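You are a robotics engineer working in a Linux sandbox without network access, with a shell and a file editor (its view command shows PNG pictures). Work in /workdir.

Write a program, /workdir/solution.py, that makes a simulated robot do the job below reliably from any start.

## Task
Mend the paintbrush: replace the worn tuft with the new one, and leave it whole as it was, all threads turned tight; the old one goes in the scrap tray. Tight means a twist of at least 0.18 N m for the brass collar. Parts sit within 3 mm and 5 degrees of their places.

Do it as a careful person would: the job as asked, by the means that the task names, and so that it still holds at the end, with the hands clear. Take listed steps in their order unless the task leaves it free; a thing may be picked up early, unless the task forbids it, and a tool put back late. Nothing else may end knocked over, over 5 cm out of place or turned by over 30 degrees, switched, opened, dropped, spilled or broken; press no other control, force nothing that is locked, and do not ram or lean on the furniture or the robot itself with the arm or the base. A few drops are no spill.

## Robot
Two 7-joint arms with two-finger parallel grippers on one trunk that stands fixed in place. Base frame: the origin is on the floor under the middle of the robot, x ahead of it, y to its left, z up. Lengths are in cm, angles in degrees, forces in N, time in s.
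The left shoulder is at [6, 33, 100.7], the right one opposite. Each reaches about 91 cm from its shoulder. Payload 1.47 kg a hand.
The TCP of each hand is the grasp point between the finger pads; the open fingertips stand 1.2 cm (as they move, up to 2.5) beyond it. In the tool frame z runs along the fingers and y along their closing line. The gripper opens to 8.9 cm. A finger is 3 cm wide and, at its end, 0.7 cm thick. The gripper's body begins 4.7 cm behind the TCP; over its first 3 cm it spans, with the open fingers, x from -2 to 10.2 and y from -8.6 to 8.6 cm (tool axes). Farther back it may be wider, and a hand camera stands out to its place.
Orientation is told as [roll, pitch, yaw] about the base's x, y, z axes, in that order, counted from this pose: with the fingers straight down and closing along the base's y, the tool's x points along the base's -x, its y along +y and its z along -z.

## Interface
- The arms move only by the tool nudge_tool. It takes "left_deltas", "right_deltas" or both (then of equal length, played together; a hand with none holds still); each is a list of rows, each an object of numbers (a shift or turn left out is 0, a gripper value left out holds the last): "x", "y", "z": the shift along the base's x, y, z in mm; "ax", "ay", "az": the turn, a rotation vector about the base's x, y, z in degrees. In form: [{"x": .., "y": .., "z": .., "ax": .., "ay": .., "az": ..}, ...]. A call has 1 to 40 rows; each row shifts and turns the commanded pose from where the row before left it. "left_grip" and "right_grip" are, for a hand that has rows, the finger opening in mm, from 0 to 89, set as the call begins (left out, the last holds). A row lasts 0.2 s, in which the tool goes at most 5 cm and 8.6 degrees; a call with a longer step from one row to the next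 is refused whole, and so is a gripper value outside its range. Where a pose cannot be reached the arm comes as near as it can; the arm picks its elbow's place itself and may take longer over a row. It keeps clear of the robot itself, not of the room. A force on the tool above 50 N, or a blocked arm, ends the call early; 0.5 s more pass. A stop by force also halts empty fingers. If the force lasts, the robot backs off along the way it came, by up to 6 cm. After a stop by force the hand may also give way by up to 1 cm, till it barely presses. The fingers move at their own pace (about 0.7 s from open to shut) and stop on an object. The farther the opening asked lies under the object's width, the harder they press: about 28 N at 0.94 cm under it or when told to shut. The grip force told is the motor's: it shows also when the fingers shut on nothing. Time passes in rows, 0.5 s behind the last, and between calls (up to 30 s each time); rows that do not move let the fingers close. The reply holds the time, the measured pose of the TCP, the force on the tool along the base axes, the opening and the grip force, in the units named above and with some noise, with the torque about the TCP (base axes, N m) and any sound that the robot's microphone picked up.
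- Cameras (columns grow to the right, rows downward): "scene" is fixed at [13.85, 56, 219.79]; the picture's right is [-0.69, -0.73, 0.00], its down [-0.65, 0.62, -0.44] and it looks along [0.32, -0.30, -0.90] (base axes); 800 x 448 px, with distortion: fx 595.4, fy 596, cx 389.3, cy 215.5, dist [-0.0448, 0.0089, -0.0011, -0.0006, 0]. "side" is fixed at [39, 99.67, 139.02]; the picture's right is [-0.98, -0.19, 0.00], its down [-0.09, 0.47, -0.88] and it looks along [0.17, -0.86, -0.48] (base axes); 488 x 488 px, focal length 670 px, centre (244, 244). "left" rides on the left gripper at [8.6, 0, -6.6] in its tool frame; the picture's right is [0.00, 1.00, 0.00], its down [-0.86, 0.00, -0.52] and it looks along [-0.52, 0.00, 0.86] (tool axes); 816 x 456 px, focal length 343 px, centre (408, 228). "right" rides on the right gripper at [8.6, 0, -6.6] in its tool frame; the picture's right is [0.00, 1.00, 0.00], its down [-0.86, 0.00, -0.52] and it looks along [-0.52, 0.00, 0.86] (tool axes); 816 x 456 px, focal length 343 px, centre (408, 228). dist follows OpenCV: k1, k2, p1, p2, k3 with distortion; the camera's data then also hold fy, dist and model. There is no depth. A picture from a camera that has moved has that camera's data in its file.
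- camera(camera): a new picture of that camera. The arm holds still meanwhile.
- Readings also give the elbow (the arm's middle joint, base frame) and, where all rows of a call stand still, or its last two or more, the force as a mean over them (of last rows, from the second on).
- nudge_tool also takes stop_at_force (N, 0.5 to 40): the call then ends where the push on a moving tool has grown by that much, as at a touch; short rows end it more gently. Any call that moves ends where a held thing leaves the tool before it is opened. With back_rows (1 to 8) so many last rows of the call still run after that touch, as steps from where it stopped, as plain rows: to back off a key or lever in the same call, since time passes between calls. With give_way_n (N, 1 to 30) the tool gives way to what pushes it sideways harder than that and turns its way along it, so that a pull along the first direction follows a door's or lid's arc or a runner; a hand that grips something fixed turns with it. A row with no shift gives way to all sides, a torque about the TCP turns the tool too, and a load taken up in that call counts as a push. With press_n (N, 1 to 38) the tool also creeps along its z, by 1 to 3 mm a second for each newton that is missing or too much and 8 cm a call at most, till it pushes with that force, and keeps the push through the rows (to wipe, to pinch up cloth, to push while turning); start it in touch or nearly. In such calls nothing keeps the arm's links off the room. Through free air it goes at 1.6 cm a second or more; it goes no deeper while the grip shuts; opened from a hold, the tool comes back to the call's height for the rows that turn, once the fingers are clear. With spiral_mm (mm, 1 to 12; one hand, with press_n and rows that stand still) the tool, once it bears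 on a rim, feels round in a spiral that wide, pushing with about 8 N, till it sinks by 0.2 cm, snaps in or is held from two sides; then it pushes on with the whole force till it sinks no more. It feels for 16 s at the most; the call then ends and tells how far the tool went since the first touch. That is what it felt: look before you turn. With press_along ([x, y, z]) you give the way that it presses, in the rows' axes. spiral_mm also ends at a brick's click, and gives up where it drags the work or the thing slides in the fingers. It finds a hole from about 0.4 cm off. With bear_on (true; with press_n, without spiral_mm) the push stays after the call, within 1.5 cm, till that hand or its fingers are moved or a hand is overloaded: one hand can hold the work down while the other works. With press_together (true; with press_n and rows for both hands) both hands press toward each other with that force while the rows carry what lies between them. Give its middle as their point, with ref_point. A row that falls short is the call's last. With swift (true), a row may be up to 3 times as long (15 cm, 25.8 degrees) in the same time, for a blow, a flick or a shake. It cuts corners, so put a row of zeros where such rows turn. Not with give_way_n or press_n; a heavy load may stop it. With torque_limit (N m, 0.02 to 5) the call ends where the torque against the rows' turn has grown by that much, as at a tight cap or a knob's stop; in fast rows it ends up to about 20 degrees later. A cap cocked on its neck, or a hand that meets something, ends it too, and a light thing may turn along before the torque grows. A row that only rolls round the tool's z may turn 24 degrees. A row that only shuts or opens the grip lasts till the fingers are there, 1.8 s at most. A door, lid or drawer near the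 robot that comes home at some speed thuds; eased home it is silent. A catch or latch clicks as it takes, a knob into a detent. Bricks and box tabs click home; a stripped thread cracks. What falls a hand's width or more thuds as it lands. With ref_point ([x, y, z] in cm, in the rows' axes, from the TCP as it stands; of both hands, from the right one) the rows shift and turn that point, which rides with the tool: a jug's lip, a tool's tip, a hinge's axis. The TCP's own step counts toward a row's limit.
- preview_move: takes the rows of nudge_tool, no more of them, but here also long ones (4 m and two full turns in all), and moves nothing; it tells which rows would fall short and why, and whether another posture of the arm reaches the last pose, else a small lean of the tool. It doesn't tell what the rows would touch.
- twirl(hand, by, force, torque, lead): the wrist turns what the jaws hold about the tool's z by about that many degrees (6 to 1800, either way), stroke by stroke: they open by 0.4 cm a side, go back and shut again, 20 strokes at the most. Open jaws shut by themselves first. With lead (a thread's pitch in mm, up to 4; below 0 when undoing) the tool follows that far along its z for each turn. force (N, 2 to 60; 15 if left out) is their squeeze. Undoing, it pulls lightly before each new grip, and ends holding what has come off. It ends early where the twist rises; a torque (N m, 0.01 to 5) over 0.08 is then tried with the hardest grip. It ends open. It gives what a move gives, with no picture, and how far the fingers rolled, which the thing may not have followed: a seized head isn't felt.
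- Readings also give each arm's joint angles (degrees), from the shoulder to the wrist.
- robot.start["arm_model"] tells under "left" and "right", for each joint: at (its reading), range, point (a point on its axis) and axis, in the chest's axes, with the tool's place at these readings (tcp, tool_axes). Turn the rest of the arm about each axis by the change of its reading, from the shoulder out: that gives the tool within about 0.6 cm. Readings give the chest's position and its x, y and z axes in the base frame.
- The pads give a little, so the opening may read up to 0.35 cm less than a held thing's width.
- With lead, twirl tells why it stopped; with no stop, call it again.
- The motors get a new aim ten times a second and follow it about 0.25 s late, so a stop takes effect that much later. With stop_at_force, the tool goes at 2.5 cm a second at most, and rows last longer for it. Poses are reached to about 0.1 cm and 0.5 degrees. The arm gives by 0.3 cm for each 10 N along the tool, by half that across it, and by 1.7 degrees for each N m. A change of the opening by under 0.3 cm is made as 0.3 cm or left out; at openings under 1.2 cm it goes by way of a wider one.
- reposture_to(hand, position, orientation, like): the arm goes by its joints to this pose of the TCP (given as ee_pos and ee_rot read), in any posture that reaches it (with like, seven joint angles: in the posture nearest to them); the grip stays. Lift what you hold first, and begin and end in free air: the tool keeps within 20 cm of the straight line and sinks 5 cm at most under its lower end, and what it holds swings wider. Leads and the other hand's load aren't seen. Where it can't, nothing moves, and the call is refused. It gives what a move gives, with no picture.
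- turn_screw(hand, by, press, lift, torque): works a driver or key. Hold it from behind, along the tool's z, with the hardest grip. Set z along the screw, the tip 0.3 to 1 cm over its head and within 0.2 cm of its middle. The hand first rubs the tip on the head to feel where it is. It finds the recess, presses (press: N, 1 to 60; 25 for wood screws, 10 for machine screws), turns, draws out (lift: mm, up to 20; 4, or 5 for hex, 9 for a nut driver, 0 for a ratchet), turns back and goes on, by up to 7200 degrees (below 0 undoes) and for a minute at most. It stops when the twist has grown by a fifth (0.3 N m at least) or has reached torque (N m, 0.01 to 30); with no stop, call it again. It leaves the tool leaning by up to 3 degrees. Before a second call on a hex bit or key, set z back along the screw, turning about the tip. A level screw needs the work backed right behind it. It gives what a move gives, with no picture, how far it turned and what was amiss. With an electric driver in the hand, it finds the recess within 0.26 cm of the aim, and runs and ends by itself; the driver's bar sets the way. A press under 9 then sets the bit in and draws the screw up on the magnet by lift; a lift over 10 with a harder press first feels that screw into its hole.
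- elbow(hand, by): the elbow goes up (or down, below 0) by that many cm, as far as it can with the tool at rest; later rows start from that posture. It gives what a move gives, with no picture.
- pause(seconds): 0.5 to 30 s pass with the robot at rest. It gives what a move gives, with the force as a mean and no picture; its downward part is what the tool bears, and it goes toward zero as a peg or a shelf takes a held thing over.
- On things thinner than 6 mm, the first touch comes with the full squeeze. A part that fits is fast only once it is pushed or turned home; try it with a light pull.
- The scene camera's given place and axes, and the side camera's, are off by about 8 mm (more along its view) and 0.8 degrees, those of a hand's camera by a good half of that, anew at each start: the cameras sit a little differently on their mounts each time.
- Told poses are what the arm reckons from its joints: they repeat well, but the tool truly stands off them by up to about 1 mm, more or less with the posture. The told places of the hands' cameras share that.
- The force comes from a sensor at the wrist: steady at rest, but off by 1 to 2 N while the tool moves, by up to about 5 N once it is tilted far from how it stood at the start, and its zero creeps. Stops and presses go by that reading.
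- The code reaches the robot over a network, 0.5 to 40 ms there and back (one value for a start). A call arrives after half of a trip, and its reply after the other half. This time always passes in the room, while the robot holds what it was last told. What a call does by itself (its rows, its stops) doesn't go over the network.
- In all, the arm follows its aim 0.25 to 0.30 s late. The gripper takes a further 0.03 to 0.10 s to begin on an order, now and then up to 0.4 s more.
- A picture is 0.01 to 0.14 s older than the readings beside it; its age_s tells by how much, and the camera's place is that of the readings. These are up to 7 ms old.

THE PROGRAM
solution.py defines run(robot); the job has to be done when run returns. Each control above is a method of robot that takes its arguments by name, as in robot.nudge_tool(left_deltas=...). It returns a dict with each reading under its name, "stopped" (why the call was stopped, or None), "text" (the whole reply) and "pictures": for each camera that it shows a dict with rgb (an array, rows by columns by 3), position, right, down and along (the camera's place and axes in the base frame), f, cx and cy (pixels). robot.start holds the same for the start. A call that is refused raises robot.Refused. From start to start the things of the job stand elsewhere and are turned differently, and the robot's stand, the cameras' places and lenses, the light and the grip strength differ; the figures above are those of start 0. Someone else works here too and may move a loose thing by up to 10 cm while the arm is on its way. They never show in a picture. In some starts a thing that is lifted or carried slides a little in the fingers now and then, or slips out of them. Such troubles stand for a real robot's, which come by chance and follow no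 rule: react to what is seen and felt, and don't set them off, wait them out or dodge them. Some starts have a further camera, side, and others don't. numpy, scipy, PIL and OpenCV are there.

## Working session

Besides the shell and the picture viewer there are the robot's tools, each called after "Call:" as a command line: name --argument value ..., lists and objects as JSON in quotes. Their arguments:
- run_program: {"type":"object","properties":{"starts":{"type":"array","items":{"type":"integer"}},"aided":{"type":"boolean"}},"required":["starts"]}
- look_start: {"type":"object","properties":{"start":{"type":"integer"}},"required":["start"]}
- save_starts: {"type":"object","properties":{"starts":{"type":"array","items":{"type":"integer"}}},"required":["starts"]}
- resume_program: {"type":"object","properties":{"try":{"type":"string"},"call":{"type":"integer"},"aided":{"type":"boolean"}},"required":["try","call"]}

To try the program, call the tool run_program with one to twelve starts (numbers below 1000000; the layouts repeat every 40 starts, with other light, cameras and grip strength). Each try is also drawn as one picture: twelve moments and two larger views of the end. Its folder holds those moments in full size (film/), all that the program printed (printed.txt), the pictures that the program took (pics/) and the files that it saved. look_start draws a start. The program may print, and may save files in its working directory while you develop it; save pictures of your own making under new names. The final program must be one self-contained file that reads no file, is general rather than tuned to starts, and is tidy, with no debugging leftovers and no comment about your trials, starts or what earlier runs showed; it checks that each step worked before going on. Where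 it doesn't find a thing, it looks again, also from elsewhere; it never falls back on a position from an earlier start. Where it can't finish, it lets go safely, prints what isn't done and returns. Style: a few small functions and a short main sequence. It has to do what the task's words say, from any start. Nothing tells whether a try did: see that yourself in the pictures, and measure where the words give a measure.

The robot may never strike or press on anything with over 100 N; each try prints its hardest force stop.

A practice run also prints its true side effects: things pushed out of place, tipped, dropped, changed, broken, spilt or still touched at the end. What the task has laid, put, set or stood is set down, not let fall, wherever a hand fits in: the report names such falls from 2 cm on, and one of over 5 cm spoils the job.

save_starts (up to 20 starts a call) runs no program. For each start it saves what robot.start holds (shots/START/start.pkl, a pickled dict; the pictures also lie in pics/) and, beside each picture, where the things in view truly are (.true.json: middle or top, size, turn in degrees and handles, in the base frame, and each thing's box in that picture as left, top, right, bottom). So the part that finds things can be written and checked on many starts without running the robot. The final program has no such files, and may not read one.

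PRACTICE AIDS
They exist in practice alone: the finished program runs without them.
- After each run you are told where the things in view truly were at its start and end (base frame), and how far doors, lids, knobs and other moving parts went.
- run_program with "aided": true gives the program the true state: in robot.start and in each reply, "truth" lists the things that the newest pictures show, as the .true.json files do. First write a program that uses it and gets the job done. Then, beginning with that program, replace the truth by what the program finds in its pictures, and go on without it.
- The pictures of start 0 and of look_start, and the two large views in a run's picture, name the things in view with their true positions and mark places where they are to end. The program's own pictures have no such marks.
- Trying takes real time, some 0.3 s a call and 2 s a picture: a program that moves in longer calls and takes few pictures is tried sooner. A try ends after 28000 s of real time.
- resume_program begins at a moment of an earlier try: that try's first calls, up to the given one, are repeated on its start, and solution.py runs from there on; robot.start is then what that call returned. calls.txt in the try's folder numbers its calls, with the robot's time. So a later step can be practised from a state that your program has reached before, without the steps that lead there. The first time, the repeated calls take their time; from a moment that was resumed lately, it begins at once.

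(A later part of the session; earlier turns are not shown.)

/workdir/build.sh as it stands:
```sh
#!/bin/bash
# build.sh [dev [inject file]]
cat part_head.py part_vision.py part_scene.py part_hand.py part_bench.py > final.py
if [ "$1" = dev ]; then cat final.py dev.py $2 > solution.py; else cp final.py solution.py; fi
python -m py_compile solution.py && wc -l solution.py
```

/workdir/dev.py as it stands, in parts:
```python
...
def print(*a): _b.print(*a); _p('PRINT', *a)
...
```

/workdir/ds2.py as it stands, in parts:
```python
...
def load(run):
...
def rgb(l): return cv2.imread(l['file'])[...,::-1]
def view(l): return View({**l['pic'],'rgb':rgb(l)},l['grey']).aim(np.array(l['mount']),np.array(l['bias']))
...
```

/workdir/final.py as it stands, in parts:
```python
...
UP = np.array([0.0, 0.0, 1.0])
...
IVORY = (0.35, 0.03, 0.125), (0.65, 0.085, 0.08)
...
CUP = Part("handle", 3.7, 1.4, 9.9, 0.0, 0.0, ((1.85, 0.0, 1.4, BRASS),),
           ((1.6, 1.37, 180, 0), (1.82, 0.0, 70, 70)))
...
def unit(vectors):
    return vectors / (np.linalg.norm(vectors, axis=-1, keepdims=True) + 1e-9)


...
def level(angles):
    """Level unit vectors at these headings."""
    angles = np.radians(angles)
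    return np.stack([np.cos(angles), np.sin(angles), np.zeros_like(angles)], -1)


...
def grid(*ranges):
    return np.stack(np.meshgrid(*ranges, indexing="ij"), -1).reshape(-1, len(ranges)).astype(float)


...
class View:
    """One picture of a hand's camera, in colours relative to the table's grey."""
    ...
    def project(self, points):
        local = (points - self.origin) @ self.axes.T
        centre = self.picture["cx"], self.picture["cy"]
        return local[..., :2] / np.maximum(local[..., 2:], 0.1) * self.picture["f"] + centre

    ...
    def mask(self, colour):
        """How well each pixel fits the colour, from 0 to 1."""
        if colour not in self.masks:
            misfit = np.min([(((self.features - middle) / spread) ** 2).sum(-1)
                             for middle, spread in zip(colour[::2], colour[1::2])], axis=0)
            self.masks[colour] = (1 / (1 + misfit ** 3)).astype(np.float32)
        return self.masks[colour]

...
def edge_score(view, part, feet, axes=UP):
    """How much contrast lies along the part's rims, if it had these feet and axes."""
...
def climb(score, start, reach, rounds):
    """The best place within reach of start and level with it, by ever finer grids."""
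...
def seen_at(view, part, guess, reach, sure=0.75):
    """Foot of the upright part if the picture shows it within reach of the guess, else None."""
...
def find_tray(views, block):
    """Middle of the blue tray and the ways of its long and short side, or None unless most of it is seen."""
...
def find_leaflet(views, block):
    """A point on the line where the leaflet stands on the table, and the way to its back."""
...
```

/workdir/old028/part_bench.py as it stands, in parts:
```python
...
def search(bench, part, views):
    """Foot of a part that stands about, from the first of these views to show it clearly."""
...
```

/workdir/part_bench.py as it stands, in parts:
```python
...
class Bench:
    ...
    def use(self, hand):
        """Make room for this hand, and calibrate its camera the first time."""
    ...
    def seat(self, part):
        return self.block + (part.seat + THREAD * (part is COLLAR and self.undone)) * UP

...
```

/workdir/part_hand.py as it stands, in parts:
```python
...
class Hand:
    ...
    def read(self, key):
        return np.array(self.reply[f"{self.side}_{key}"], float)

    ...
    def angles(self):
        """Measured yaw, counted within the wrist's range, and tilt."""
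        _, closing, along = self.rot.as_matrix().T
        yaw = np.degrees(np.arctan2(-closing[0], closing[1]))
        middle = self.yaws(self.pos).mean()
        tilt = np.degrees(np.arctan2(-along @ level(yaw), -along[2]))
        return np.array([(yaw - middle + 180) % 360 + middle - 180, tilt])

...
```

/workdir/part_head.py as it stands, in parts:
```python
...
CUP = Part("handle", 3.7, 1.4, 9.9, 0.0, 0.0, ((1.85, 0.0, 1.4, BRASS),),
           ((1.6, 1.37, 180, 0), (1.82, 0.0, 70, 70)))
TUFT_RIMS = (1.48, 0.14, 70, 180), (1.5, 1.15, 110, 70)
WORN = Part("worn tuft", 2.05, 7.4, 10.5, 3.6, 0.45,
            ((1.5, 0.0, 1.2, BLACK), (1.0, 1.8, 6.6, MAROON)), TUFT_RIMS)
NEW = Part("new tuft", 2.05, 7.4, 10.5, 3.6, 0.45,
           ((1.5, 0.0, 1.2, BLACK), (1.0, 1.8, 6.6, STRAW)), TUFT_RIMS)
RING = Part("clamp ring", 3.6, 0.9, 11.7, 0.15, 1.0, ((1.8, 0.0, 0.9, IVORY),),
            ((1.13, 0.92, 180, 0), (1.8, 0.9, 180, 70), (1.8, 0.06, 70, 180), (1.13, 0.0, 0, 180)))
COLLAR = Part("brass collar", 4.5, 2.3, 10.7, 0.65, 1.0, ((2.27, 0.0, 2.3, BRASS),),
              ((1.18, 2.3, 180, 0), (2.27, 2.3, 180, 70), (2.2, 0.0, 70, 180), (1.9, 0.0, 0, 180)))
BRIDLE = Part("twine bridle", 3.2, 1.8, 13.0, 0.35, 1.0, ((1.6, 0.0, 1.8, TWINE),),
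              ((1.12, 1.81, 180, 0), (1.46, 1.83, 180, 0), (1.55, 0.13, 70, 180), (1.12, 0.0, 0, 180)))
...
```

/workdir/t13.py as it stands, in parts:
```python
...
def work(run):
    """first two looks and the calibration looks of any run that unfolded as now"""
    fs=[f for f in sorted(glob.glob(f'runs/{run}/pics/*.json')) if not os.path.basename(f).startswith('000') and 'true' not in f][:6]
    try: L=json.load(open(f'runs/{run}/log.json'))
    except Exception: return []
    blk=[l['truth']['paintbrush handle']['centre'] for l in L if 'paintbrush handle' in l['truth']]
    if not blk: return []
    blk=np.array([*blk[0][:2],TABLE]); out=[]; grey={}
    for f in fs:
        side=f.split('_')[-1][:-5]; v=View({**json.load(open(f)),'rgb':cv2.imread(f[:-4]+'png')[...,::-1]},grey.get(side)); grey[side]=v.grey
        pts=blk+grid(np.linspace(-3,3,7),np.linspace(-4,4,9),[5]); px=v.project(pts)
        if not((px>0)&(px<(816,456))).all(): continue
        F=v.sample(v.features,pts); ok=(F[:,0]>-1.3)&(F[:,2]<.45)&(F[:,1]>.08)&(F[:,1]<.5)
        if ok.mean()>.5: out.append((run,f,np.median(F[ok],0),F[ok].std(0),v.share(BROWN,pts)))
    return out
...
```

Call:
run_program --starts '[2044,2049]' --aided true

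```text
start 2044: the program ran to its end; ended at 514 s after 343 calls; force stops 0; side effects: none; picture: runs/046_start2044/film.png
truly, at the start (base frame, cm): new tuft middle [63.9, -10.8, 77.7], turned 116.0 degrees; twine bridle middle [60.0, 1.0, 87.9], turned -90.0 degrees; brass collar middle [60.0, 1.0, 85.8], turned -90.0 degrees; worn tuft middle [60.0, 1.0, 88.2], turned -90.0 degrees; scrap tray top [64.5, 17.0, 74.4], turned -115.0 degrees; paintbrush handle middle [60.0, 1.0, 79.9], turned -90.0 degrees
truly, at the end (base frame, cm): new tuft middle [60.0, 1.0, 88.2], turned 125.0 degrees; twine bridle middle [60.0, 0.9, 87.9], turned -90.0 degrees; brass collar middle [60.0, 1.0, 85.8], turned 59.0 degrees; worn tuft middle [64.8, 17.8, 78.1], turned -73.0 degrees; scrap tray top [64.5, 17.0, 74.4], turned -115.0 degrees; madder red t-shirt middle [48.2, 50.4, 76.6], its own corners (two of the hem, then the upper outer ends) [[50.0, 49.6, 74.1], [46.6, 55.5, 74.1], [44.4, 59.1, 74.5], [54.8, 43.1, 74.1]], the middle of its top edge [48.2, 61.9, 74.1], 24% lying open; brush stock middle [51.1, -43.0, 75.1], turned -90.0 degrees; locking peg middle [64.1, -45.1, 76.5], turned -90.0 degrees; short cane middle [68.7, -49.2, 77.8], turned -90.0 degrees; short cane middle [68.7, -45.1, 77.8], turned -90.0 degrees; locking peg middle [64.1, -36.9, 76.5], turned -90.0 degrees; short cane middle [68.7, -41.0, 77.8], turned -90.0 degrees; short cane middle [68.7, -36.9, 77.8], turned -90.0 degrees; short cane middle [68.7, -32.8, 77.8], turned -90.0 degrees; brush yoke middle [52.0, -78.0, 74.5], turned -87.0 degrees; rake brush leaflet middle [84.4, -60.0, 87.3], turned -90.0 degrees
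The brush is mended.

start 2049: the program ran to its end; ended at 659 s after 509 calls; force stops 0; side effects: none; picture: runs/046_start2049/film.png
truly, at the start (base frame, cm): new tuft middle [67.5, 13.0, 77.7], turned 5.0 degrees; twine bridle middle [60.0, 11.0, 87.9], turned -90.0 degrees; brass collar middle [60.0, 11.0, 85.8], turned -90.0 degrees; worn tuft middle [60.0, 11.0, 88.2], turned -90.0 degrees; scrap tray top [55.7, 23.7, 74.4], turned -63.0 degrees; scrap tray middle [55.7, 23.7, 75.3], turned -63.0 degrees; paintbrush handle middle [60.0, 11.0, 79.9], turned -90.0 degrees; madder red t-shirt middle [48.2, 60.4, 76.6], its own corners (two of the hem, then the upper outer ends) [[50.0, 59.7, 74.1], [46.6, 65.5, 74.1], [44.4, 69.1, 74.5], [54.8, 53.1, 74.1]], the middle of its top edge [48.1, 71.9, 74.1], 24% lying open; brush stock middle [51.1, -33.0, 75.1], turned -90.0 degrees; short cane middle [68.7, -22.8, 77.8], turned -90.0 degrees
truly, at the end (base frame, cm): new tuft middle [60.0, 11.0, 88.2], turned -72.0 degrees; twine bridle middle [59.9, 11.0, 87.9], turned -91.0 degrees; brass collar middle [60.0, 11.0, 85.8], turned 68.0 degrees; worn tuft middle [55.4, 24.4, 78.1], turned -78.0 degrees; scrap tray top [55.7, 23.7, 74.4], turned -63.0 degrees; madder red t-shirt middle [48.2, 60.4, 76.6], its own corners (two of the hem, then the upper outer ends) [[50.0, 59.7, 74.1], [46.6, 65.5, 74.1], [44.4, 69.1, 74.5], [54.8, 53.1, 74.1]], the middle of its top edge [48.1, 71.9, 74.1], 24% lying open; brush stock middle [51.1, -33.0, 75.1], turned -90.0 degrees; locking peg middle [64.1, -35.1, 76.5], turned -90.0 degrees; short cane middle [68.7, -39.2, 77.8], turned -90.0 degrees; brush yoke middle [52.0, -68.0,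 74.5], turned -87.0 degrees; short cane middle [68.7, -35.1, 77.8], turned -90.0 degrees; short cane middle [68.7, -31.0, 77.8], turned -90.0 degrees; locking peg middle [64.1, -26.9, 76.5], turned -90.0 degrees; scrap tray middle [55.7, 23.7, 75.3], turned -63.0 degrees; short cane middle [68.7, -26.9, 77.8], turned -90.0 degrees; rake brush leaflet middle [84.4, -50.0, 87.3], turned -90.0 degrees
Trying again: the new tuft doesn't go on.
The brush is mended.
```

```bash
cd /workdir && python brief.py 046 && grep -n -A62 "> install.* new tuft" runs/046_start2049/debug.txt | cut -c1-170 | head -75
```

```text
start2044 509.6  PRINT The brus | low 1.41 1.31 1.45 | tw ['0.35'] | lllrlll | {'grey': 0.99, 'ivory': 0.99, 'blue': 0.75} (0.44, 0.75, 'new tuft') (0.81, 0.6, 'twine bridle')
start2049 656.5  PRINT The brus | low .86 .85 .84 .85 .85 .84 .86 .81 .85 .84 .85 .83 .86 .86 .84 .87 .82 .79 .85 .86 .84 .85 .83 .84 .84 .86 .88 .88 .86 .84 .83 .77 .75 .72 .75 1.40 | tw ['0.37'] | llllllll | {'grey': 0.99, 'ivory': 0.93, 'blue': 0.73} (0.4, 0.78, 'worn tuft') (0.56, 0.57, 'handle')
      370.2 PRINT Trying again: the new tuft doesn't go on.
59: 222.0  > install  new tuft handle
60- 222.0    < choose_grasp  new tuft [60.0, 10.97, 84.5] = (left 161.88 0) 
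61- 222.0    > pick  new tuft left 161.88 0
62- 226.8      < seen_at  new tuft [67.45, 12.9, 74.0] 1.20 = [67.62, 12.91, 74.0] true [67.5, 13.0] 74.0 tilt 0 col 0.70 edge 0.68
63- 235.5      < seen_at  new tuft [67.62, 12.91, 74.0] 1.20 = [67.47, 13.03, 74.0] true [67.5, 13.0] 74.0 tilt 0 col 0.64 edge 0.71
64- 243.6    < pick = left 
65- 243.6    > put_on  left new tuft handle
66- 249.9      < seen_at  handle [60.0, 10.97, 83.9] 0.60 = [59.51, 10.91, 83.9] true [60.0, 11.0] 74.6 tilt 0 col 0.59 edge 0.63
67- 253.8      < lower new tuft [59.7, 10.93, 90.6] 0.86
68- 253.8      < seen_at  new tuft [59.51, 10.91, 85.3] 0.60 = [59.83, 10.94, 85.3] true [59.8, 11.0] 85.3 tilt 1 col 0.47 edge 0.68
69- 256.5      < lower new tuft [59.51, 10.91, 90.6] 0.85
70- 260.1      < lower new tuft [59.61, 10.93, 90.6] 0.84
71- 264.3      < lower new tuft [59.52, 11.01, 90.6] 0.85
72- 268.5      < lower new tuft [59.42, 10.96, 90.6] 0.85
73- 271.1      < lower new tuft [59.44, 10.84, 90.6] 0.84
74- 274.5      < lower new tuft [59.55, 10.83, 90.6] 0.86
75- 277.1      < lower new tuft [59.7, 10.98, 90.6] 0.81
76- 280.6      < lower new tuft [59.62, 11.08, 90.6] 0.85
77- 284.8      < lower new tuft [59.5, 11.11, 90.6] 0.84
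78- 289.0      < lower new tuft [59.38, 11.07, 90.6] 0.85
79- 293.2      < lower new tuft [59.31, 10.97, 90.6] 0.83
80- 297.3      < lower new tuft [59.32, 10.84, 90.6] 0.86
81- 300.7      < lower new tuft [59.4, 10.75, 90.6] 0.86
82- 304.8      < lower new tuft [59.51, 10.71, 90.6] 0.84
83- 308.9      < lower new tuft [59.63, 10.76, 90.6] 0.87
84- 313.1      < lower new tuft [59.7, 10.86, 90.6] 0.82
85- 315.7      < lower new tuft [59.78, 11.08, 90.6] 0.79
86- 319.9      < lower new tuft [59.69, 11.18, 90.6] 0.85
87- 323.3      < lower new tuft [59.56, 11.23, 90.6] 0.86
88- 327.5      < lower new tuft [59.43, 11.22, 90.6] 0.84
89- 331.7      < lower new tuft [59.31, 11.17, 90.6] 0.85
90- 335.8      < lower new tuft [59.22, 11.06, 90.6] 0.83
91- 340.0      < lower new tuft [59.19, 10.94, 90.6] 0.84
92- 344.1      < lower new tuft [59.21, 10.8, 90.6] 0.84
93- 348.2      < lower new tuft [59.28, 10.69, 90.6] 0.86
94- 352.4      < lower new tuft [59.39, 10.62, 90.6] 0.88
95- 356.6      < lower new tuft [59.52, 10.59, 90.6] 0.88
96- 360.0      < lower new tuft [59.65, 10.63, 90.6] 0.86
97- 363.4      < lower new tuft [59.75, 10.71, 90.6] 0.84
98- 366.0      < lower new tuft [59.81, 10.83, 90.6] 0.83
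99- 370.2      < lower new tuft [59.82, 10.96, 90.6] 0.77
100- 370.2  PRINT Trying again: the new tuft doesn't go on.
101- 370.2  > recover  new tuft
102- 371.3    > park  left new tuft
103- 373.9      share grey 0.99
104- 373.9      > put_down  left new tuft [45.0, 17.97, 74.0] [45.0, 17.97, 80.1]
105- 384.1        < lower new tuft [45.0, 17.97, 80.1] 0.10
106- 387.8        < seen_at  new tuft [45.0, 17.97, 74.0] 1.20 = [44.72, 17.93, 74.0] true [44.8, 18.0] 74.0 tilt 0 col 0.62 edge 0.73
107- 387.8      < put_down =  
108- 387.8    < park =  
109- 387.8  < recover =  
110: 387.8  > install  new tuft handle
111- 387.8    < choose_grasp  new tuft [60.0, 10.97, 84.5] = (left 8.92 0) 
112- 387.8    > pick  new tuft left 8.92 0
113- 389.7      < seen_at  new tuft [45.0, 17.97, 74.0] 1.20 = [44.7, 17.92, 74.0] true [44.8, 18.0] 74.0 tilt 0 col 0.68 edge 0.73
114- 397.6      < seen_at  new tuft [44.7, 17.92, 74.0] 1.20 = [44.88, 17.97, 74.0] true [44.8, 18.0] 74.0 tilt 0 col 0.66 edge 0.73
115- 406.5    < pick = left 
116- 406.5    > put_on  left new tuft handle
117- 410.2      < seen_at  handle [60.0, 10.97, 83.9] 0.60 = [60.23, 11.0, 83.9] true [60.0, 11.0] 74.6 tilt 0 col 0.56 edge 0.57
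118- 414.1      < lower new tuft [60.13, 10.99, 90.6] 0.75
119- 414.1      < seen_at  new tuft [60.23, 11.0, 85.3] 0.60 = [60.23, 10.86, 85.3] true [60.2, 10.8] 85.3 tilt 0 col 0.55 edge 0.69
120- 417.0      < lower new tuft [60.13, 11.07, 90.6] 0.72
121- 422.8      < lower new tuft [60.23, 11.09, 90.6] 0.75
122- 425.7      < lower new tuft [60.14, 11.17, 90.6] -0.03
123- 430.8    < seen_at  new tuft [60.0, 10.97, 84.5] 0.60 = [60.06, 11.02, 84.5] true [60.0, 11.1] 84.5 tilt 0 col 0.43 edge 0.79
124: 430.8  > install  clamp ring new tuft
125- 430.8    < choose_grasp  clamp ring [60.0, 10.97, 85.7] = (left -4.59 0) 
126- 430.8    > pick  clamp ring left -4.59 0
127- 433.6      < seen_at  clamp ring [51.0, 1.97, 74.0] 1.20 = [50.96, 1.9, 74.0] true [50.9, 1.9] 74.0 tilt 0 col 0.85 edge 0.84
128- 444.2      < seen_at  clamp ring [50.96, 1.9, 74.0] 1.20 = [51.07, 1.86, 74.0] true [50.9, 1.9] 74.0 tilt 0 col 0.72 edge 0.81
129- 453.0    < pick = left 
130- 453.0    > put_on  left clamp ring new tuft
131- 456.3      < seen_at  new tuft [60.0, 10.97, 84.5] 0.60 = [60.08, 11.02, 84.5] true [60.0, 11.1] 84.5 tilt 0 col 0.40 edge 0.79
132- 463.3      < lower clamp ring [60.04, 11.0, 88.28] 0.01
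133- 467.1    < seen_at  clamp ring [60.0, 10.97, 85.7] 0.60 = [59.88, 10.95, 85.7] true [59.8, 11.0] 85.7 tilt 0 col 0.67 edge 0.72
```

```bash
cd /workdir && cat ds2.py; python - <<'E'
import glob,re,numpy as np,collections
res=collections.defaultdict(list)
for f in sorted(glob.glob('runs/*/debug.txt')):
    n=int(f[5:8]); L=open(f).read().split('\n')
    for i,l in enumerate(L):
        if '> put_on' in l:
            for l2 in L[i+1:i+3]:
                m=re.search(r'seen_at +(\w+ ?\w*) (\[.*?\]) 0.60 = (\[.*?\]) true (\[.*?\])',l2)
                if m:
                    g,e,t=(np.array(eval(m[k]))[:2] for k in (2,3,4))
                    res[(m[1].strip(),'new' if n>=36 else 'old')].append((np.linalg.norm(e-t),np.linalg.norm(g-t))); break
for k,v in sorted(res.items()):
    v=np.array(v); print(k,len(v),'seen err pct',np.round(np.percentile(v[:,0],[50,80,90,95,100]),2),'prior err',np.round(np.percentile(v[:,1],[50,90,100]),2))
E
```

```text
"""Views of dev runs of the real program."""
import json,glob,os,cv2,numpy as np
exec(open('/workdir/final.py').read())
def load(run):
    run=glob.glob(f'/workdir/runs/{run}')[0]
    L=json.load(open(f'{run}/log.json'))
    fs=[f for f in sorted(glob.glob(f'{run}/pics/*.json')) if ('left' in f or 'right' in f) and not os.path.basename(f).startswith('000') and 'true' not in f]
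    assert len(fs)==len(L),(run,len(fs),len(L))
    grey={}
    for f,l in zip(fs,L):
        l['file']=f[:-5]+'.png'; l['pic']=json.load(open(f)); l['run']=os.path.basename(run)
        if l['side'] not in grey: grey[l['side']]=View({**l['pic'],'rgb':rgb(l)}).grey
        l['grey']=grey[l['side']]
    return L
def rgb(l): return cv2.imread(l['file'])[...,::-1]
def view(l): return View({**l['pic'],'rgb':rgb(l)},l['grey']).aim(np.array(l['mount']),np.array(l['bias']))
def sheet(ls,out='/workdir/v/a.png',cols=2,crop=None,scale=1):
    from mont import mont
    ims=[]
    for l in ls:
        im=cv2.rotate(l['im'] if 'im' in l else cv2.imread(l['file']),cv2.ROTATE_180)
        if crop: im=im[crop[1]:crop[3],crop[0]:crop[2]].copy()
        cv2.putText(im,l['run'][4:]+' %.0f'%l['t'],(3,im.shape[0]-6),0,0.5,(0,255,0),1); ims.append(im)
    mont(ims,out,cols,scale)
('brass collar', 'new') 16 seen err pct [0.09 0.18 0.19 0.2  0.23] prior err [0.09 0.15 0.18]
('brass collar', 'old') 34 seen err pct [0.08 0.12 0.15 0.17 0.18] prior err [0.07 0.14 0.22]
('clamp ring', 'new') 22 seen err pct [0.11 0.14 0.15 0.18 0.19] prior err [0.1  0.23 0.26]
('clamp ring', 'old') 34 seen err pct [0.1  0.12 0.16 0.17 0.28] prior err [0.12 0.16 0.19]
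('handle', 'new') 23 seen err pct [0.1  0.22 0.23 0.47 0.58] prior err [0.08 0.14 0.18]
('handle', 'old') 36 seen err pct [0.09 0.14 0.18 0.19 0.24] prior err [0.07 0.15 0.22]
('new tuft', 'new') 22 seen err pct [0.1  0.15 0.16 0.22 0.23] prior err [0.11 0.17 0.19]
('new tuft', 'old') 36 seen err pct [0.09 0.13 0.15 0.16 0.27] prior err [0.09 0.16 0.22]
```

```bash
cd /workdir && cat > cupset.py <<'E'
exec(open('/workdir/ds2.py').read())
import re,pickle
out=[]
for f in sorted(glob.glob('runs/*/debug.txt')):
    run=f.split('/')[1]
    if int(run[:3])<26 or not os.path.exists(f'runs/{run}/log.json'): continue
    try: L=load(run)
    except Exception as e: continue
    txt=open(f).read().split('\n')
    for l in L:
        if l['tag'].endswith('put_on'):
            for i,t in enumerate(txt):
                m=re.search(r'^ *(\S+) +< seen_at +(\w+ ?\w*) (\[.*?\]) 0.60 = ',t)
                if m and abs(float(m[1])-l['t'])<0.06 and '> put_on' in txt[i-1]:
                    name=m[2].strip(); T=l['truth'].get(name.replace('handle','paintbrush handle'))
                    if T: out.append({**l,'name':name,'guess':np.array(eval(m[3])),'true':np.array(T['centre'][:2])})
pickle.dump(out,open('cupset.pkl','wb')); print(len(out), sum(o['name']=='handle' for o in out))
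ims=[]
for l in [o for o in out if o['name']=='handle']:
    v=view(l); e=seen_at(v,CUP,l['guess'],0.6); l['err']=9 if e is None else np.linalg.norm(e[:2]-l['true']); l['e']=e
cups=sorted([o for o in out if o['name']=='handle'],key=lambda l:-l['err'])
print(np.round([l['err'] for l in cups],2))
for l in cups[:6]+cups[-2:]:
    v=view(l); im=cv2.imread(l['file']); c=v.project(l['guess']+UP).astype(int); S=4
    crop=cv2.resize(im[c[1]-55:c[1]+55,c[0]-55:c[0]+55],None,fx=S,fy=S,interpolation=cv2.INTER_CUBIC)
    for foot,col in ((np.array([*l['true'],83.9]),(0,255,0)),(l['e'],(0,0,255))):
        if foot is None: continue
        for r,h,*_ in CUP.rims:
            for q in v.project(foot+r*level(np.arange(0,360,12))+h*UP): cv2.circle(crop,tuple(((q-c+55.5)*S).astype(int)),1,col,-1)
    cv2.putText(crop,l['run']+' %.2f'%l['err'],(3,15),0,0.5,(255,255,255),1); ims.append(crop)
cv2.imwrite('cups.png',np.vstack([np.hstack(ims[:4]),np.hstack(ims[4:])]))
E
python cupset.py
```

```text
163 44
[0.57 0.27 0.25 0.23 0.22 0.22 0.21 0.19 0.19 0.19 0.18 0.18 0.15 0.14
 0.12 0.11 0.11 0.1  0.1  0.1  0.1  0.09 0.09 0.09 0.09 0.09 0.09 0.09
 0.09 0.09 0.07 0.07 0.06 0.05 0.05 0.05 0.04 0.04 0.03 0.03 0.03 0.03
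 0.01 0.01]
```

View /workdir/cups.png

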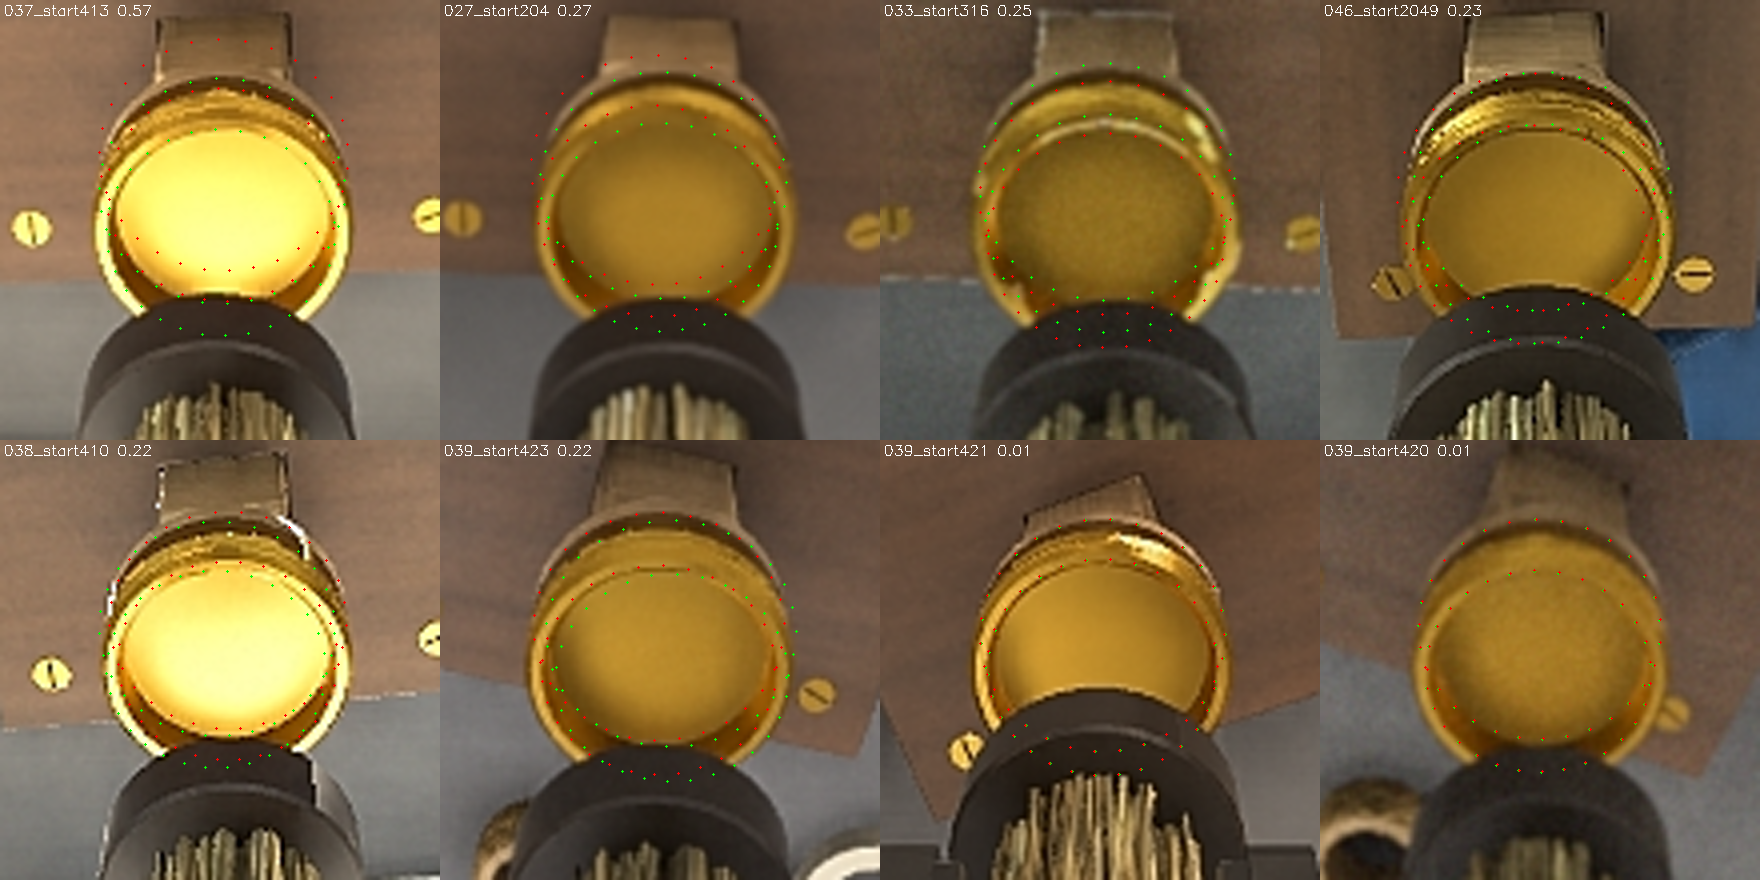

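```bash
cd /workdir && cat > cuptest.py <<'E'
exec(open('/workdir/ds2.py').read())
import pickle
cups=[o for o in pickle.load(open('cupset.pkl','rb')) if o['name']=='handle']
V=[view(l) for l in cups]
rng=np.random.default_rng(0); J=np.c_[rng.normal(0,.05,(6,2)),np.zeros(6)]
variants={
 'now':CUP.rims,
 'arc130':((1.6,1.37,130,0),(1.82,0.0,70,70)),
 'arc130+outer':((1.6,1.37,130,0),(1.82,0.0,70,70),(1.85,1.37,130,0)),
 'arc120+outer':((1.6,1.37,120,0),(1.82,0.0,70,70),(1.85,1.37,120,0)),
 'arc130+outer1.87':((1.6,1.4,130,0),(1.82,0.0,70,70),(1.87,1.35,130,0)),
 'arc140+outer':((1.6,1.37,140,0),(1.82,0.0,70,70),(1.85,1.37,140,0)),
}
for k,r in variants.items():
    P=CUP._replace(rims=r); E=[]; S=[]; R=[]
    for l,v in zip(cups,V):
        for j in J:
            e=seen_at(v,P,l['guess']+j,0.6)
            E.append(9 if e is None else np.linalg.norm(e[:2]-l['true']))
            if e is not None:
                S.append(edge_score(v,P,e[None])[0]); R.append((e[:2]-l['true'])@unit(l['true']-v.origin[:2]))
    print(k,np.round(np.percentile(E,[50,80,90,95,99,100]),2),'edge min %.2f'%min(S),'radial %.2f +- %.2f'%(np.mean(R),np.std(R)))
E
python cuptest.py
```

```text
now [0.1  0.18 0.23 0.25 0.58 0.64] edge min 0.52 radial -0.03 +- 0.14
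arc130 [0.1  0.18 0.21 0.23 0.24 0.28] edge min 0.54 radial -0.01 +- 0.10
arc130+outer [0.1  0.17 0.21 0.25 0.32 0.34] edge min 0.55 radial -0.04 +- 0.10
arc120+outer [0.11 0.17 0.21 0.25 0.28 0.34] edge min 0.53 radial -0.02 +- 0.11
arc130+outer1.87 [0.09 0.17 0.18 0.24 0.34 0.34] edge min 0.55 radial -0.04 +- 0.10
arc140+outer [0.1  0.16 0.21 0.26 0.34 0.37] edge min 0.56 radial -0.05 +- 0.10
```

```bash
cd /workdir && sed -i 's/((1.6, 1.37, 180, 0), (1.82, 0.0, 70, 70)))/((1.6, 1.37, 130, 0), (1.82, 0.0, 70, 70)))/' part_head.py && grep -n "1.37" part_head.py && tail -12 dev.py && cat > res2049.py <<'E'

def survey(bench):
    left, right = bench.hands
    for h in bench.hands: h.yaw = h.angles()[0]
    right.aside = True
    bench.block = np.array([60.0, 11.0, 74.0]); bench.main = left
    bench.use(left)
    bench.leaflet = find_leaflet(bench.views, bench.block)
    bench.tray = find_tray(bench.views, bench.block)
    bench.feet = {NEW: bench.seat(NEW), RING: np.array([51.0, 2.0, 74]), COLLAR: np.array([60.0, -1, 74]),
                  BRIDLE: np.array([49.0, 11, 74]), WORN: np.array([55.5, 24.3, 74.4])}
    bench.undone = True
_persist = persist
def persist(bench, step, part, *a):
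    if step.__name__ in ('remove', 'unscrew', 'scrap') or part is NEW: return
    return _persist(bench, step, part, *a)
E
cat res2049.py > res2049b.py; cat >> res2049b.py <<'E'
_hp = hand_points
def hand_points(gap):
    p = _hp(gap); return p[p[:, 0] != -5.6]
E
./build.sh dev res2049.py
```

```text
46:           ((1.6, 1.37, 130, 0), (1.82, 0.0, 70, 70)))
                if odd: _p('TEXT', [o[:200] for o in odd], r[s + '_ee_pos'], r[s + '_joint angles'])
                if _STACK[-1:] == ['twist_home'] or 'torque_limit' in k and r['stopped']: _p('twist', r[s + '_ft_torque'][2], r[s + '_finger_gap'], r[s + '_ee_rot'][2])
            return r
        return call
_BENCH = []; _init = Bench.__init__
def _init2(self, robot): _init(self, robot); _BENCH[:] = [self]
Bench.__init__ = _init2
_run = run
def run(robot):
    try: _run(_Spy(robot))
    except Exception: _p(_tb.format_exc()); _b.print('CRASH', _tb.format_exc().strip().split('\n')[-1])
    finally: _json.dump(_LOG, open('log.json', 'w'))
1111 solution.py
```

Call:
resume_program --try "043_start2049" --call 192 --aided true

```text
start 2049: the program ran to its end; ended at 581 s after 174 calls; force stops 0; side effects: none; picture: runs/047_start2049/film.png
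truly, at the start (base frame, cm): new tuft middle [67.5, 13.0, 77.7], turned 5.0 degrees; twine bridle middle [60.0, 11.0, 87.9], turned -90.0 degrees; brass collar middle [60.0, 11.0, 85.8], turned -90.0 degrees; worn tuft middle [60.0, 11.0, 88.2], turned -90.0 degrees; scrap tray top [55.7, 23.7, 74.4], turned -63.0 degrees; scrap tray middle [55.7, 23.7, 75.3], turned -63.0 degrees; paintbrush handle middle [60.0, 11.0, 79.9], turned -90.0 degrees; madder red t-shirt middle [48.2, 60.4, 76.6], its own corners (two of the hem, then the upper outer ends) [[50.0, 59.7, 74.1], [46.6, 65.5, 74.1], [44.4, 69.1, 74.5], [54.8, 53.1, 74.1]], the middle of its top edge [48.1, 71.9, 74.1], 24% lying open; brush stock middle [51.1, -33.0, 75.1], turned -90.0 degrees; short cane middle [68.7, -22.8, 77.8], turned -90.0 degrees
truly, at the end (base frame, cm): new tuft middle [60.0, 11.0, 88.2], turned 177.0 degrees; twine bridle middle [59.9, 11.0, 87.9], turned -91.0 degrees; brass collar middle [60.0, 11.0, 85.8], turned 65.0 degrees; worn tuft middle [55.5, 24.3, 78.1], turned -77.0 degrees; scrap tray top [55.7, 23.7, 74.4], turned -63.0 degrees; madder red t-shirt middle [48.2, 60.4, 76.6], its own corners (two of the hem, then the upper outer ends) [[50.0, 59.7, 74.1], [46.6, 65.5, 74.1], [44.4, 69.1, 74.5], [54.8, 53.1, 74.1]], the middle of its top edge [48.1, 71.9, 74.1], 24% lying open; brush stock middle [51.1, -33.0, 75.1], turned -90.0 degrees; locking peg middle [64.1, -35.1, 76.5], turned -90.0 degrees; short cane middle [68.7, -39.2, 77.8], turned -90.0 degrees; brush yoke middle [52.0, -68.0, 74.5], turned -87.0 degrees; short cane middle [68.7, -35.1, 77.8], turned -90.0 degrees; short cane middle [68.7, -31.0, 77.8], turned -90.0 degrees; locking peg middle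 [64.1, -26.9, 76.5], turned -90.0 degrees; scrap tray middle [55.7, 23.7, 75.3], turned -63.0 degrees; short cane middle [68.7, -26.9, 77.8], turned -90.0 degrees; rake brush leaflet middle [84.4, -50.0, 87.3], turned -90.0 degrees
Trying again: the clamp ring is not where it was.
The brush is mended.
```

```bash
cd /workdir && grep -E "choose_grasp|PRINT|fit_pose|lower" runs/047_start2049/debug.txt | cut -c1-150 | head -20; ./build.sh dev res2049b.py
```

```text
 329.9    < choose_grasp  clamp ring [59.99, 10.96, 85.7] = (left -4.56 0) 
 337.8  PRINT Trying again: the clamp ring is not where it was.
 363.2      < fit_pose clamp ring [53.19, 8.56, 74.0] =  true [53.1, 8.4, 74.4] tilt 0 yaw -102.0 fit 1.73 mid [53.07, 8.32, 74.45] lean 0
 363.2    < choose_grasp  clamp ring [59.99, 10.96, 85.7] = (left 2.33 -12) 
 394.2      < lower clamp ring [59.8, 10.95, 88.49] 0.02
 397.9      < choose_grasp  brass collar [59.99, 10.96, 85.17] = (left 57.80 0) 
 428.0        < lower brass collar [59.98, 10.93, 88.15] -0.01
 543.8    < choose_grasp  twine bridle [59.99, 10.96, 87.0] = (left 2.90 0) 
 574.5      < lower twine bridle [60.03, 10.96, 89.81] 0.04
 578.1  PRINT The brush is mended.
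1114 solution.py
```

Call:
resume_program --try "043_start2049" --call 192 --aided true

```text
start 2049: the program ran to its end; ended at 951 s after 365 calls; force stops 0; side effects: none; picture: runs/048_start2049/film.png
truly, at the start (base frame, cm): new tuft middle [67.5, 13.0, 77.7], turned 5.0 degrees; twine bridle middle [60.0, 11.0, 87.9], turned -90.0 degrees; brass collar middle [60.0, 11.0, 85.8], turned -90.0 degrees; worn tuft middle [60.0, 11.0, 88.2], turned -90.0 degrees; scrap tray top [55.7, 23.7, 74.4], turned -63.0 degrees; scrap tray middle [55.7, 23.7, 75.3], turned -63.0 degrees; paintbrush handle middle [60.0, 11.0, 79.9], turned -90.0 degrees; madder red t-shirt middle [48.2, 60.4, 76.6], its own corners (two of the hem, then the upper outer ends) [[50.0, 59.7, 74.1], [46.6, 65.5, 74.1], [44.4, 69.1, 74.5], [54.8, 53.1, 74.1]], the middle of its top edge [48.1, 71.9, 74.1], 24% lying open; brush stock middle [51.1, -33.0, 75.1], turned -90.0 degrees; short cane middle [68.7, -22.8, 77.8], turned -90.0 degrees
truly, at the end (base frame, cm): new tuft middle [60.0, 11.0, 88.2], turned 179.0 degrees; clamp ring middle [60.1, 11.1, 86.1], turned -75.0 degrees; twine bridle middle [59.9, 11.0, 87.9], turned -90.0 degrees; brass collar middle [60.0, 11.0, 85.8], turned 64.0 degrees; worn tuft middle [55.5, 24.3, 78.1], turned -77.0 degrees; scrap tray top [55.7, 23.7, 74.4], turned -63.0 degrees; madder red t-shirt middle [48.2, 60.4, 76.6], its own corners (two of the hem, then the upper outer ends) [[50.0, 59.7, 74.1], [46.6, 65.5, 74.1], [44.4, 69.1, 74.5], [54.8, 53.1, 74.1]], the middle of its top edge [48.1, 71.9, 74.1], 24% lying open; locking peg middle [64.1, -35.1, 76.5], turned -90.0 degrees; brush stock middle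 [51.1, -33.0, 75.1], turned -90.0 degrees; short cane middle [68.7, -39.2, 77.8], turned -90.0 degrees; brush yoke middle [52.0, -68.0, 74.5], turned -87.0 degrees; short cane middle [68.7, -35.1, 77.8], turned -90.0 degrees; short cane middle [68.7, -31.0, 77.8], turned -90.0 degrees; locking peg middle [64.1, -26.9, 76.5], turned -90.0 degrees; short cane middle [68.7, -26.9, 77.8], turned -90.0 degrees; scrap tray middle [55.7, 23.7, 75.3], turned -63.0 degrees
Trying again: the clamp ring is not where it was.
Trying again: the left hand was stopped in row 1 (left hand): the force on the tool changed by as much as was asked; the commanded pose now lies on the row's line, as far along as the tool got.
Trying again: the left hand was stopped in row 1 (left hand): the force on the tool changed by as much as was asked; the commanded pose now lies on the row's line, as far along as the tool got.
Trying again: the left hand was stopped in row 1 (left hand): the force on the tool changed by as much as was asked; the commanded pose now lies on the row's line, as far along as the tool got.
Trying again: the left hand was stopped in row 1 (left hand): the force on the tool changed by as much as was asked; the commanded pose now lies on the row's line, as far along as the tool got.
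Trying again: the left hand was stopped in row 1 (left hand): the force on the tool changed by as much as was asked; the commanded pose now lies on the row's line, as far along as the tool got.
Trying again: the left hand was stopped in row 1 (left hand): the force on the tool changed by as much as was asked; the commanded pose now lies on the row's line, as far along as the tool got.
Trying again: the clamp ring is not where it was.
The brush is mended.
```

```bash
cd /workdir && grep -E "choose_grasp|PRINT|= None" runs/048_start2049/debug.txt | cut -c1-150 | head -24
```

```text
 329.8    < choose_grasp  clamp ring [59.97, 10.97, 85.7] = (left -4.56 0) 
 338.2      < seen_at  clamp ring [51.0, 2.0, 74.0] 1.20 = None true [53.1, 8.4] 74.0 tilt 0 col 0.01 edge 0.04
 338.2  PRINT Trying again: the clamp ring is not where it was.
 363.5    < choose_grasp  clamp ring [59.97, 10.97, 85.7] = (left 2.32 0) 
 382.5  PRINT Trying again: the left hand was stopped in row 1 (left hand): the force on the tool changed by as much as was asked; the commanded pose 
 410.9    < choose_grasp  clamp ring [59.97, 10.97, 85.7] = (left 2.36 0) 
 429.6  PRINT Trying again: the left hand was stopped in row 1 (left hand): the force on the tool changed by as much as was asked; the commanded pose 
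 458.0    < choose_grasp  clamp ring [59.97, 10.97, 85.7] = (left 2.31 0) 
 479.1  PRINT Trying again: the left hand was stopped in row 1 (left hand): the force on the tool changed by as much as was asked; the commanded pose 
 507.5    < choose_grasp  clamp ring [59.97, 10.97, 85.7] = (left 2.37 0) 
 527.0  PRINT Trying again: the left hand was stopped in row 1 (left hand): the force on the tool changed by as much as was asked; the commanded pose 
 554.8    < choose_grasp  clamp ring [59.97, 10.97, 85.7] = (left 22.36 -24) 
 574.0  PRINT Trying again: the left hand was stopped in row 1 (left hand): the force on the tool changed by as much as was asked; the commanded pose 
 602.2    < choose_grasp  clamp ring [59.97, 10.97, 85.7] = (left 2.34 0) 
 620.8  PRINT Trying again: the left hand was stopped in row 1 (left hand): the force on the tool changed by as much as was asked; the commanded pose 
 648.1    < choose_grasp  clamp ring [59.97, 10.97, 85.7] = (left 22.36 -24) 
 661.7      < seen_at  clamp ring [53.08, 8.38, 74.0] 1.20 = None true [53.1, 8.4] 74.0 tilt 0 col 0.56 edge 0.75
 661.7  PRINT Trying again: the clamp ring is not where it was.
 689.4    < choose_grasp  clamp ring [59.97, 10.97, 85.7] = (right -18.71 -24) 
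 757.5      < choose_grasp  brass collar [59.97, 10.97, 85.17] = (left 57.80 0) 
 915.0    < choose_grasp  twine bridle [59.97, 10.97, 87.0] = (left 2.90 0) 
 948.4  PRINT The brush is mended.
```

```bash
cd /workdir && cat > t48.py <<'E'
exec(open('/workdir/ds2.py').read())
run='runs/048_start2049'
L=json.load(open(run+'/log.json')); fs=[f for f in sorted(glob.glob(run+'/pics/*.json')) if 'true' not in f and ('left' in f or 'right' in f)]
print(len(L),len(fs))
fs=fs[-len(L):]
for f,l in zip(fs,L): l['file']=f[:-5]+'.png'; l['pic']=json.load(open(f))
g=View({**L[0]['pic'],'rgb':rgb(L[0])}).grey
l=[l for l in L if abs(l['t']-661.7)<.06][0]; l['grey']=g; v=view(l)
guess=np.array([53.08,8.38,74.0])
colours, edges = partial(colour_score, v, RING), partial(edge_score, v, RING)
f1=climb(colours,guess,1.2,1); f2=climb(lambda f:colours(f)+edges(f),f1[0],.5,1); f3=climb(edges,f2[0],.15,2)
print(f1,f2,f3,colours(f3[0][None]))
im=cv2.imread(l['file']); m=cv2.cvtColor((v.mask(IVORY)*255).astype('uint8'),cv2.COLOR_GRAY2BGR)
for r,h,*_ in RING.rims:
    for q in v.project(f3[0]+r*level(np.arange(0,360,12))+h*UP): cv2.circle(im,tuple(q.astype(int)),1,(0,0,255),-1)
cv2.imwrite('t48.png',np.hstack([im,m]))
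E
python t48.py
```

```text
85 85
(array([54.04,  8.62, 74.  ]), np.float32(0.685267)) (array([54.04,  8.72, 74.  ]), np.float64(1.0710905346855923)) (array([54.1375,  8.615 , 74.    ]), np.float64(0.3843593791110477)) [0.6326078]
```

View /workdir/t48.png

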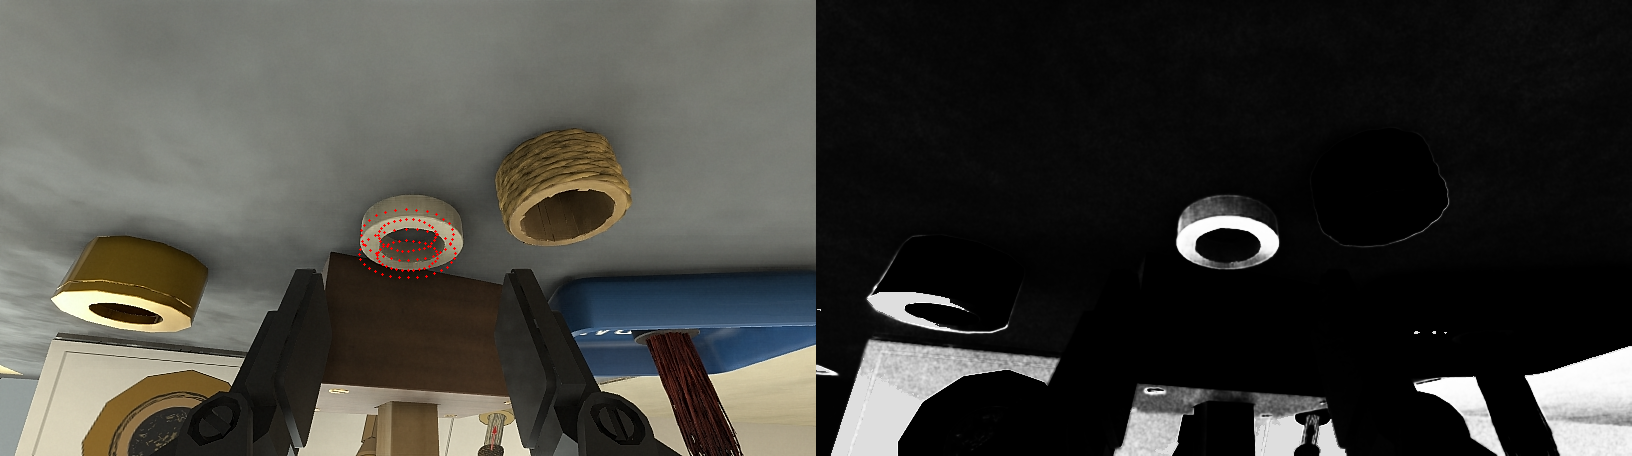

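```bash
cd /workdir && cat > allseen.py <<'E'
exec(open('/workdir/ds2.py').read())
import re,pickle
out=[]
P={p.name:p for p in (CUP,WORN,NEW,RING,COLLAR,BRIDLE)}
for f in sorted(glob.glob('runs/*/debug.txt')):
    run=f.split('/')[1]
    if int(run[:3])<26 or not os.path.exists(f'runs/{run}/log.json'): continue
    L=json.load(open(f'runs/{run}/log.json'))
    fs=[x for x in sorted(glob.glob(f'runs/{run}/pics/*.json')) if 'true' not in x and ('left' in x or 'right' in x)][-len(L):]
    if not L or len(fs)!=len(L): continue
    grey={}
    for x,l in zip(fs,L):
        l['file']=x[:-5]+'.png'; l['pic']=json.load(open(x)); l['run']=run
        if l['side'] not in grey: grey[l['side']]=View({**l['pic'],'rgb':rgb(l)}).grey
        l['grey']=grey[l['side']]
    for t in open(f).read().split('\n'):
        m=re.search(r'^ *(\S+) +< seen_at +(\w+ ?\w*) (\[.*?\]) (\S+) = (None|\[.*?\])',t)
        if not m: continue
        ls=[l for l in L if abs(float(m[1])-l['t'])<0.06]
        if not ls or 'survey' in ls[-1]['tag']: continue
        l=ls[-1]; name=m[2].strip(); T=l['truth'].get(name.replace('handle','paintbrush handle'))
        out.append({k:l[k] for k in ('file','pic','run','grey','mount','bias','t','tag')}|dict(name=name,guess=np.array(eval(m[3])),reach=float(m[4]),T=T))
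pickle.dump(out,open('allseen.pkl','wb')); print(len(out))
E
python allseen.py; nproc; cat > cmpseen.py <<'E'
import os
os.environ['OMP_NUM_THREADS']='1'
exec(open('/workdir/ds2.py').read())
import pickle,collections
from multiprocessing import Pool
cv2.setNumThreads(1)
P={p.name:p for p in (CUP,WORN,NEW,RING,COLLAR,BRIDLE)}
def raw(view,part,guess,reach,mode):
    colours, edges = partial(colour_score, view, part), partial(edge_score, view, part)
    joint=lambda f: colours(f)+edges(f)
    if mode=='now':
        foot,_=climb(colours,guess,reach,1); foot,_=climb(joint,foot,.5,1)
    else:
        n=np.arange(-reach-.2,reach+.21,0.1); tr=guess+grid(n,n,[0]); foot=tr[joint(tr).argmax()]
    foot,sharp=climb(edges,foot,.15,2)
    return foot,colours(foot[None])[0],sharp
def job(l):
    v=view(l); return {m:raw(v,P[l['name']],l['guess'],l['reach'],m) for m in ('now','joint')}
D=pickle.load(open('allseen.pkl','rb'))
with Pool() as p: R=p.map(job,D,chunksize=8)
pickle.dump(R,open('cmpseen.pkl','wb'))
E
time python cmpseen.py; cat > cmpseen2.py <<'E'
import pickle,numpy as np,collections
D=pickle.load(open('allseen.pkl','rb')); R=pickle.load(open('cmpseen.pkl','rb'))
for m in R[0]:
    E=collections.defaultdict(list); bad=[]
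    for l,r in zip(D,R):
        f,c,s=r[m]; ok=c>.12 and s>.45 and c+s>.75; T=l['T']
        if T is None: continue
        t=np.array(T['centre'][:2]); there=np.linalg.norm(t-l['guess'][:2])<l['reach']+.2 and (l['name']=='handle' or abs(T['foot_top_z'][0]-l['guess'][2])<.6 and (T['tilt']<12 or T['tilt']>168))
        e=np.linalg.norm(f[:2]-t)
        if there and ok: E[l['name']].append(e)
        if there and (not ok or e>.4) or not there and ok: bad.append((l['run'][:3]+l['run'][9:],round(l['t']),l['name'],l['tag'].split()[-1],'there' if there else 'absent',ok,'%.2f c%.2f s%.2f'%(e,c,s),T['tilt'],round(T['foot_top_z'][0]-l['guess'][2],1)))
    print(m,{k:(len(v),*np.round(np.percentile(v,[50,95,100]),2).tolist()) for k,v in E.items()})
    for b in bad: print('   ',*b)
E
python cmpseen2.py
```

```text
1479
2
now {'twine bridle': (241, 0.1, 0.18, 0.29), 'brass collar': (553, 0.1, 0.23, 1.42), 'clamp ring': (297, 0.1, 0.19, 0.29), 'worn tuft': (94, 0.1, 0.22, 0.32), 'new tuft': (192, 0.1, 0.22, 0.31), 'handle': (44, 0.1, 0.22, 0.25)}
    033315 153 brass collar recover absent True 6.97 c0.33 s0.51 90 -11.8
    033315 159 brass collar unscrew absent True 6.86 c0.41 s0.48 90 -11.8
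    033315 186 brass collar recover absent True 6.90 c0.36 s0.46 90 -11.8
    0482049 662 clamp ring pick there False 1.06 c0.63 s0.38 0 0.0
    0482049 790 brass collar put_on there True 1.42 c0.43 s0.46 1 -0.2
joint {'twine bridle': (241, 0.1, 0.18, 0.28), 'brass collar': (553, 0.1, 0.23, 0.37), 'clamp ring': (298, 0.1, 0.19, 0.29), 'worn tuft': (94, 0.1, 0.22, 0.32), 'new tuft': (192, 0.1, 0.22, 0.31), 'handle': (44, 0.09, 0.21, 0.25)}
    033315 153 brass collar recover absent True 6.89 c0.39 s0.50 90 -11.8
    033315 159 brass collar unscrew absent True 6.76 c0.42 s0.45 90 -11.8
    033315 186 brass collar recover absent True 6.90 c0.36 s0.46 90 -11.8
real	2m15.461s
user	4m7.955s
sys	0m13.689s
```

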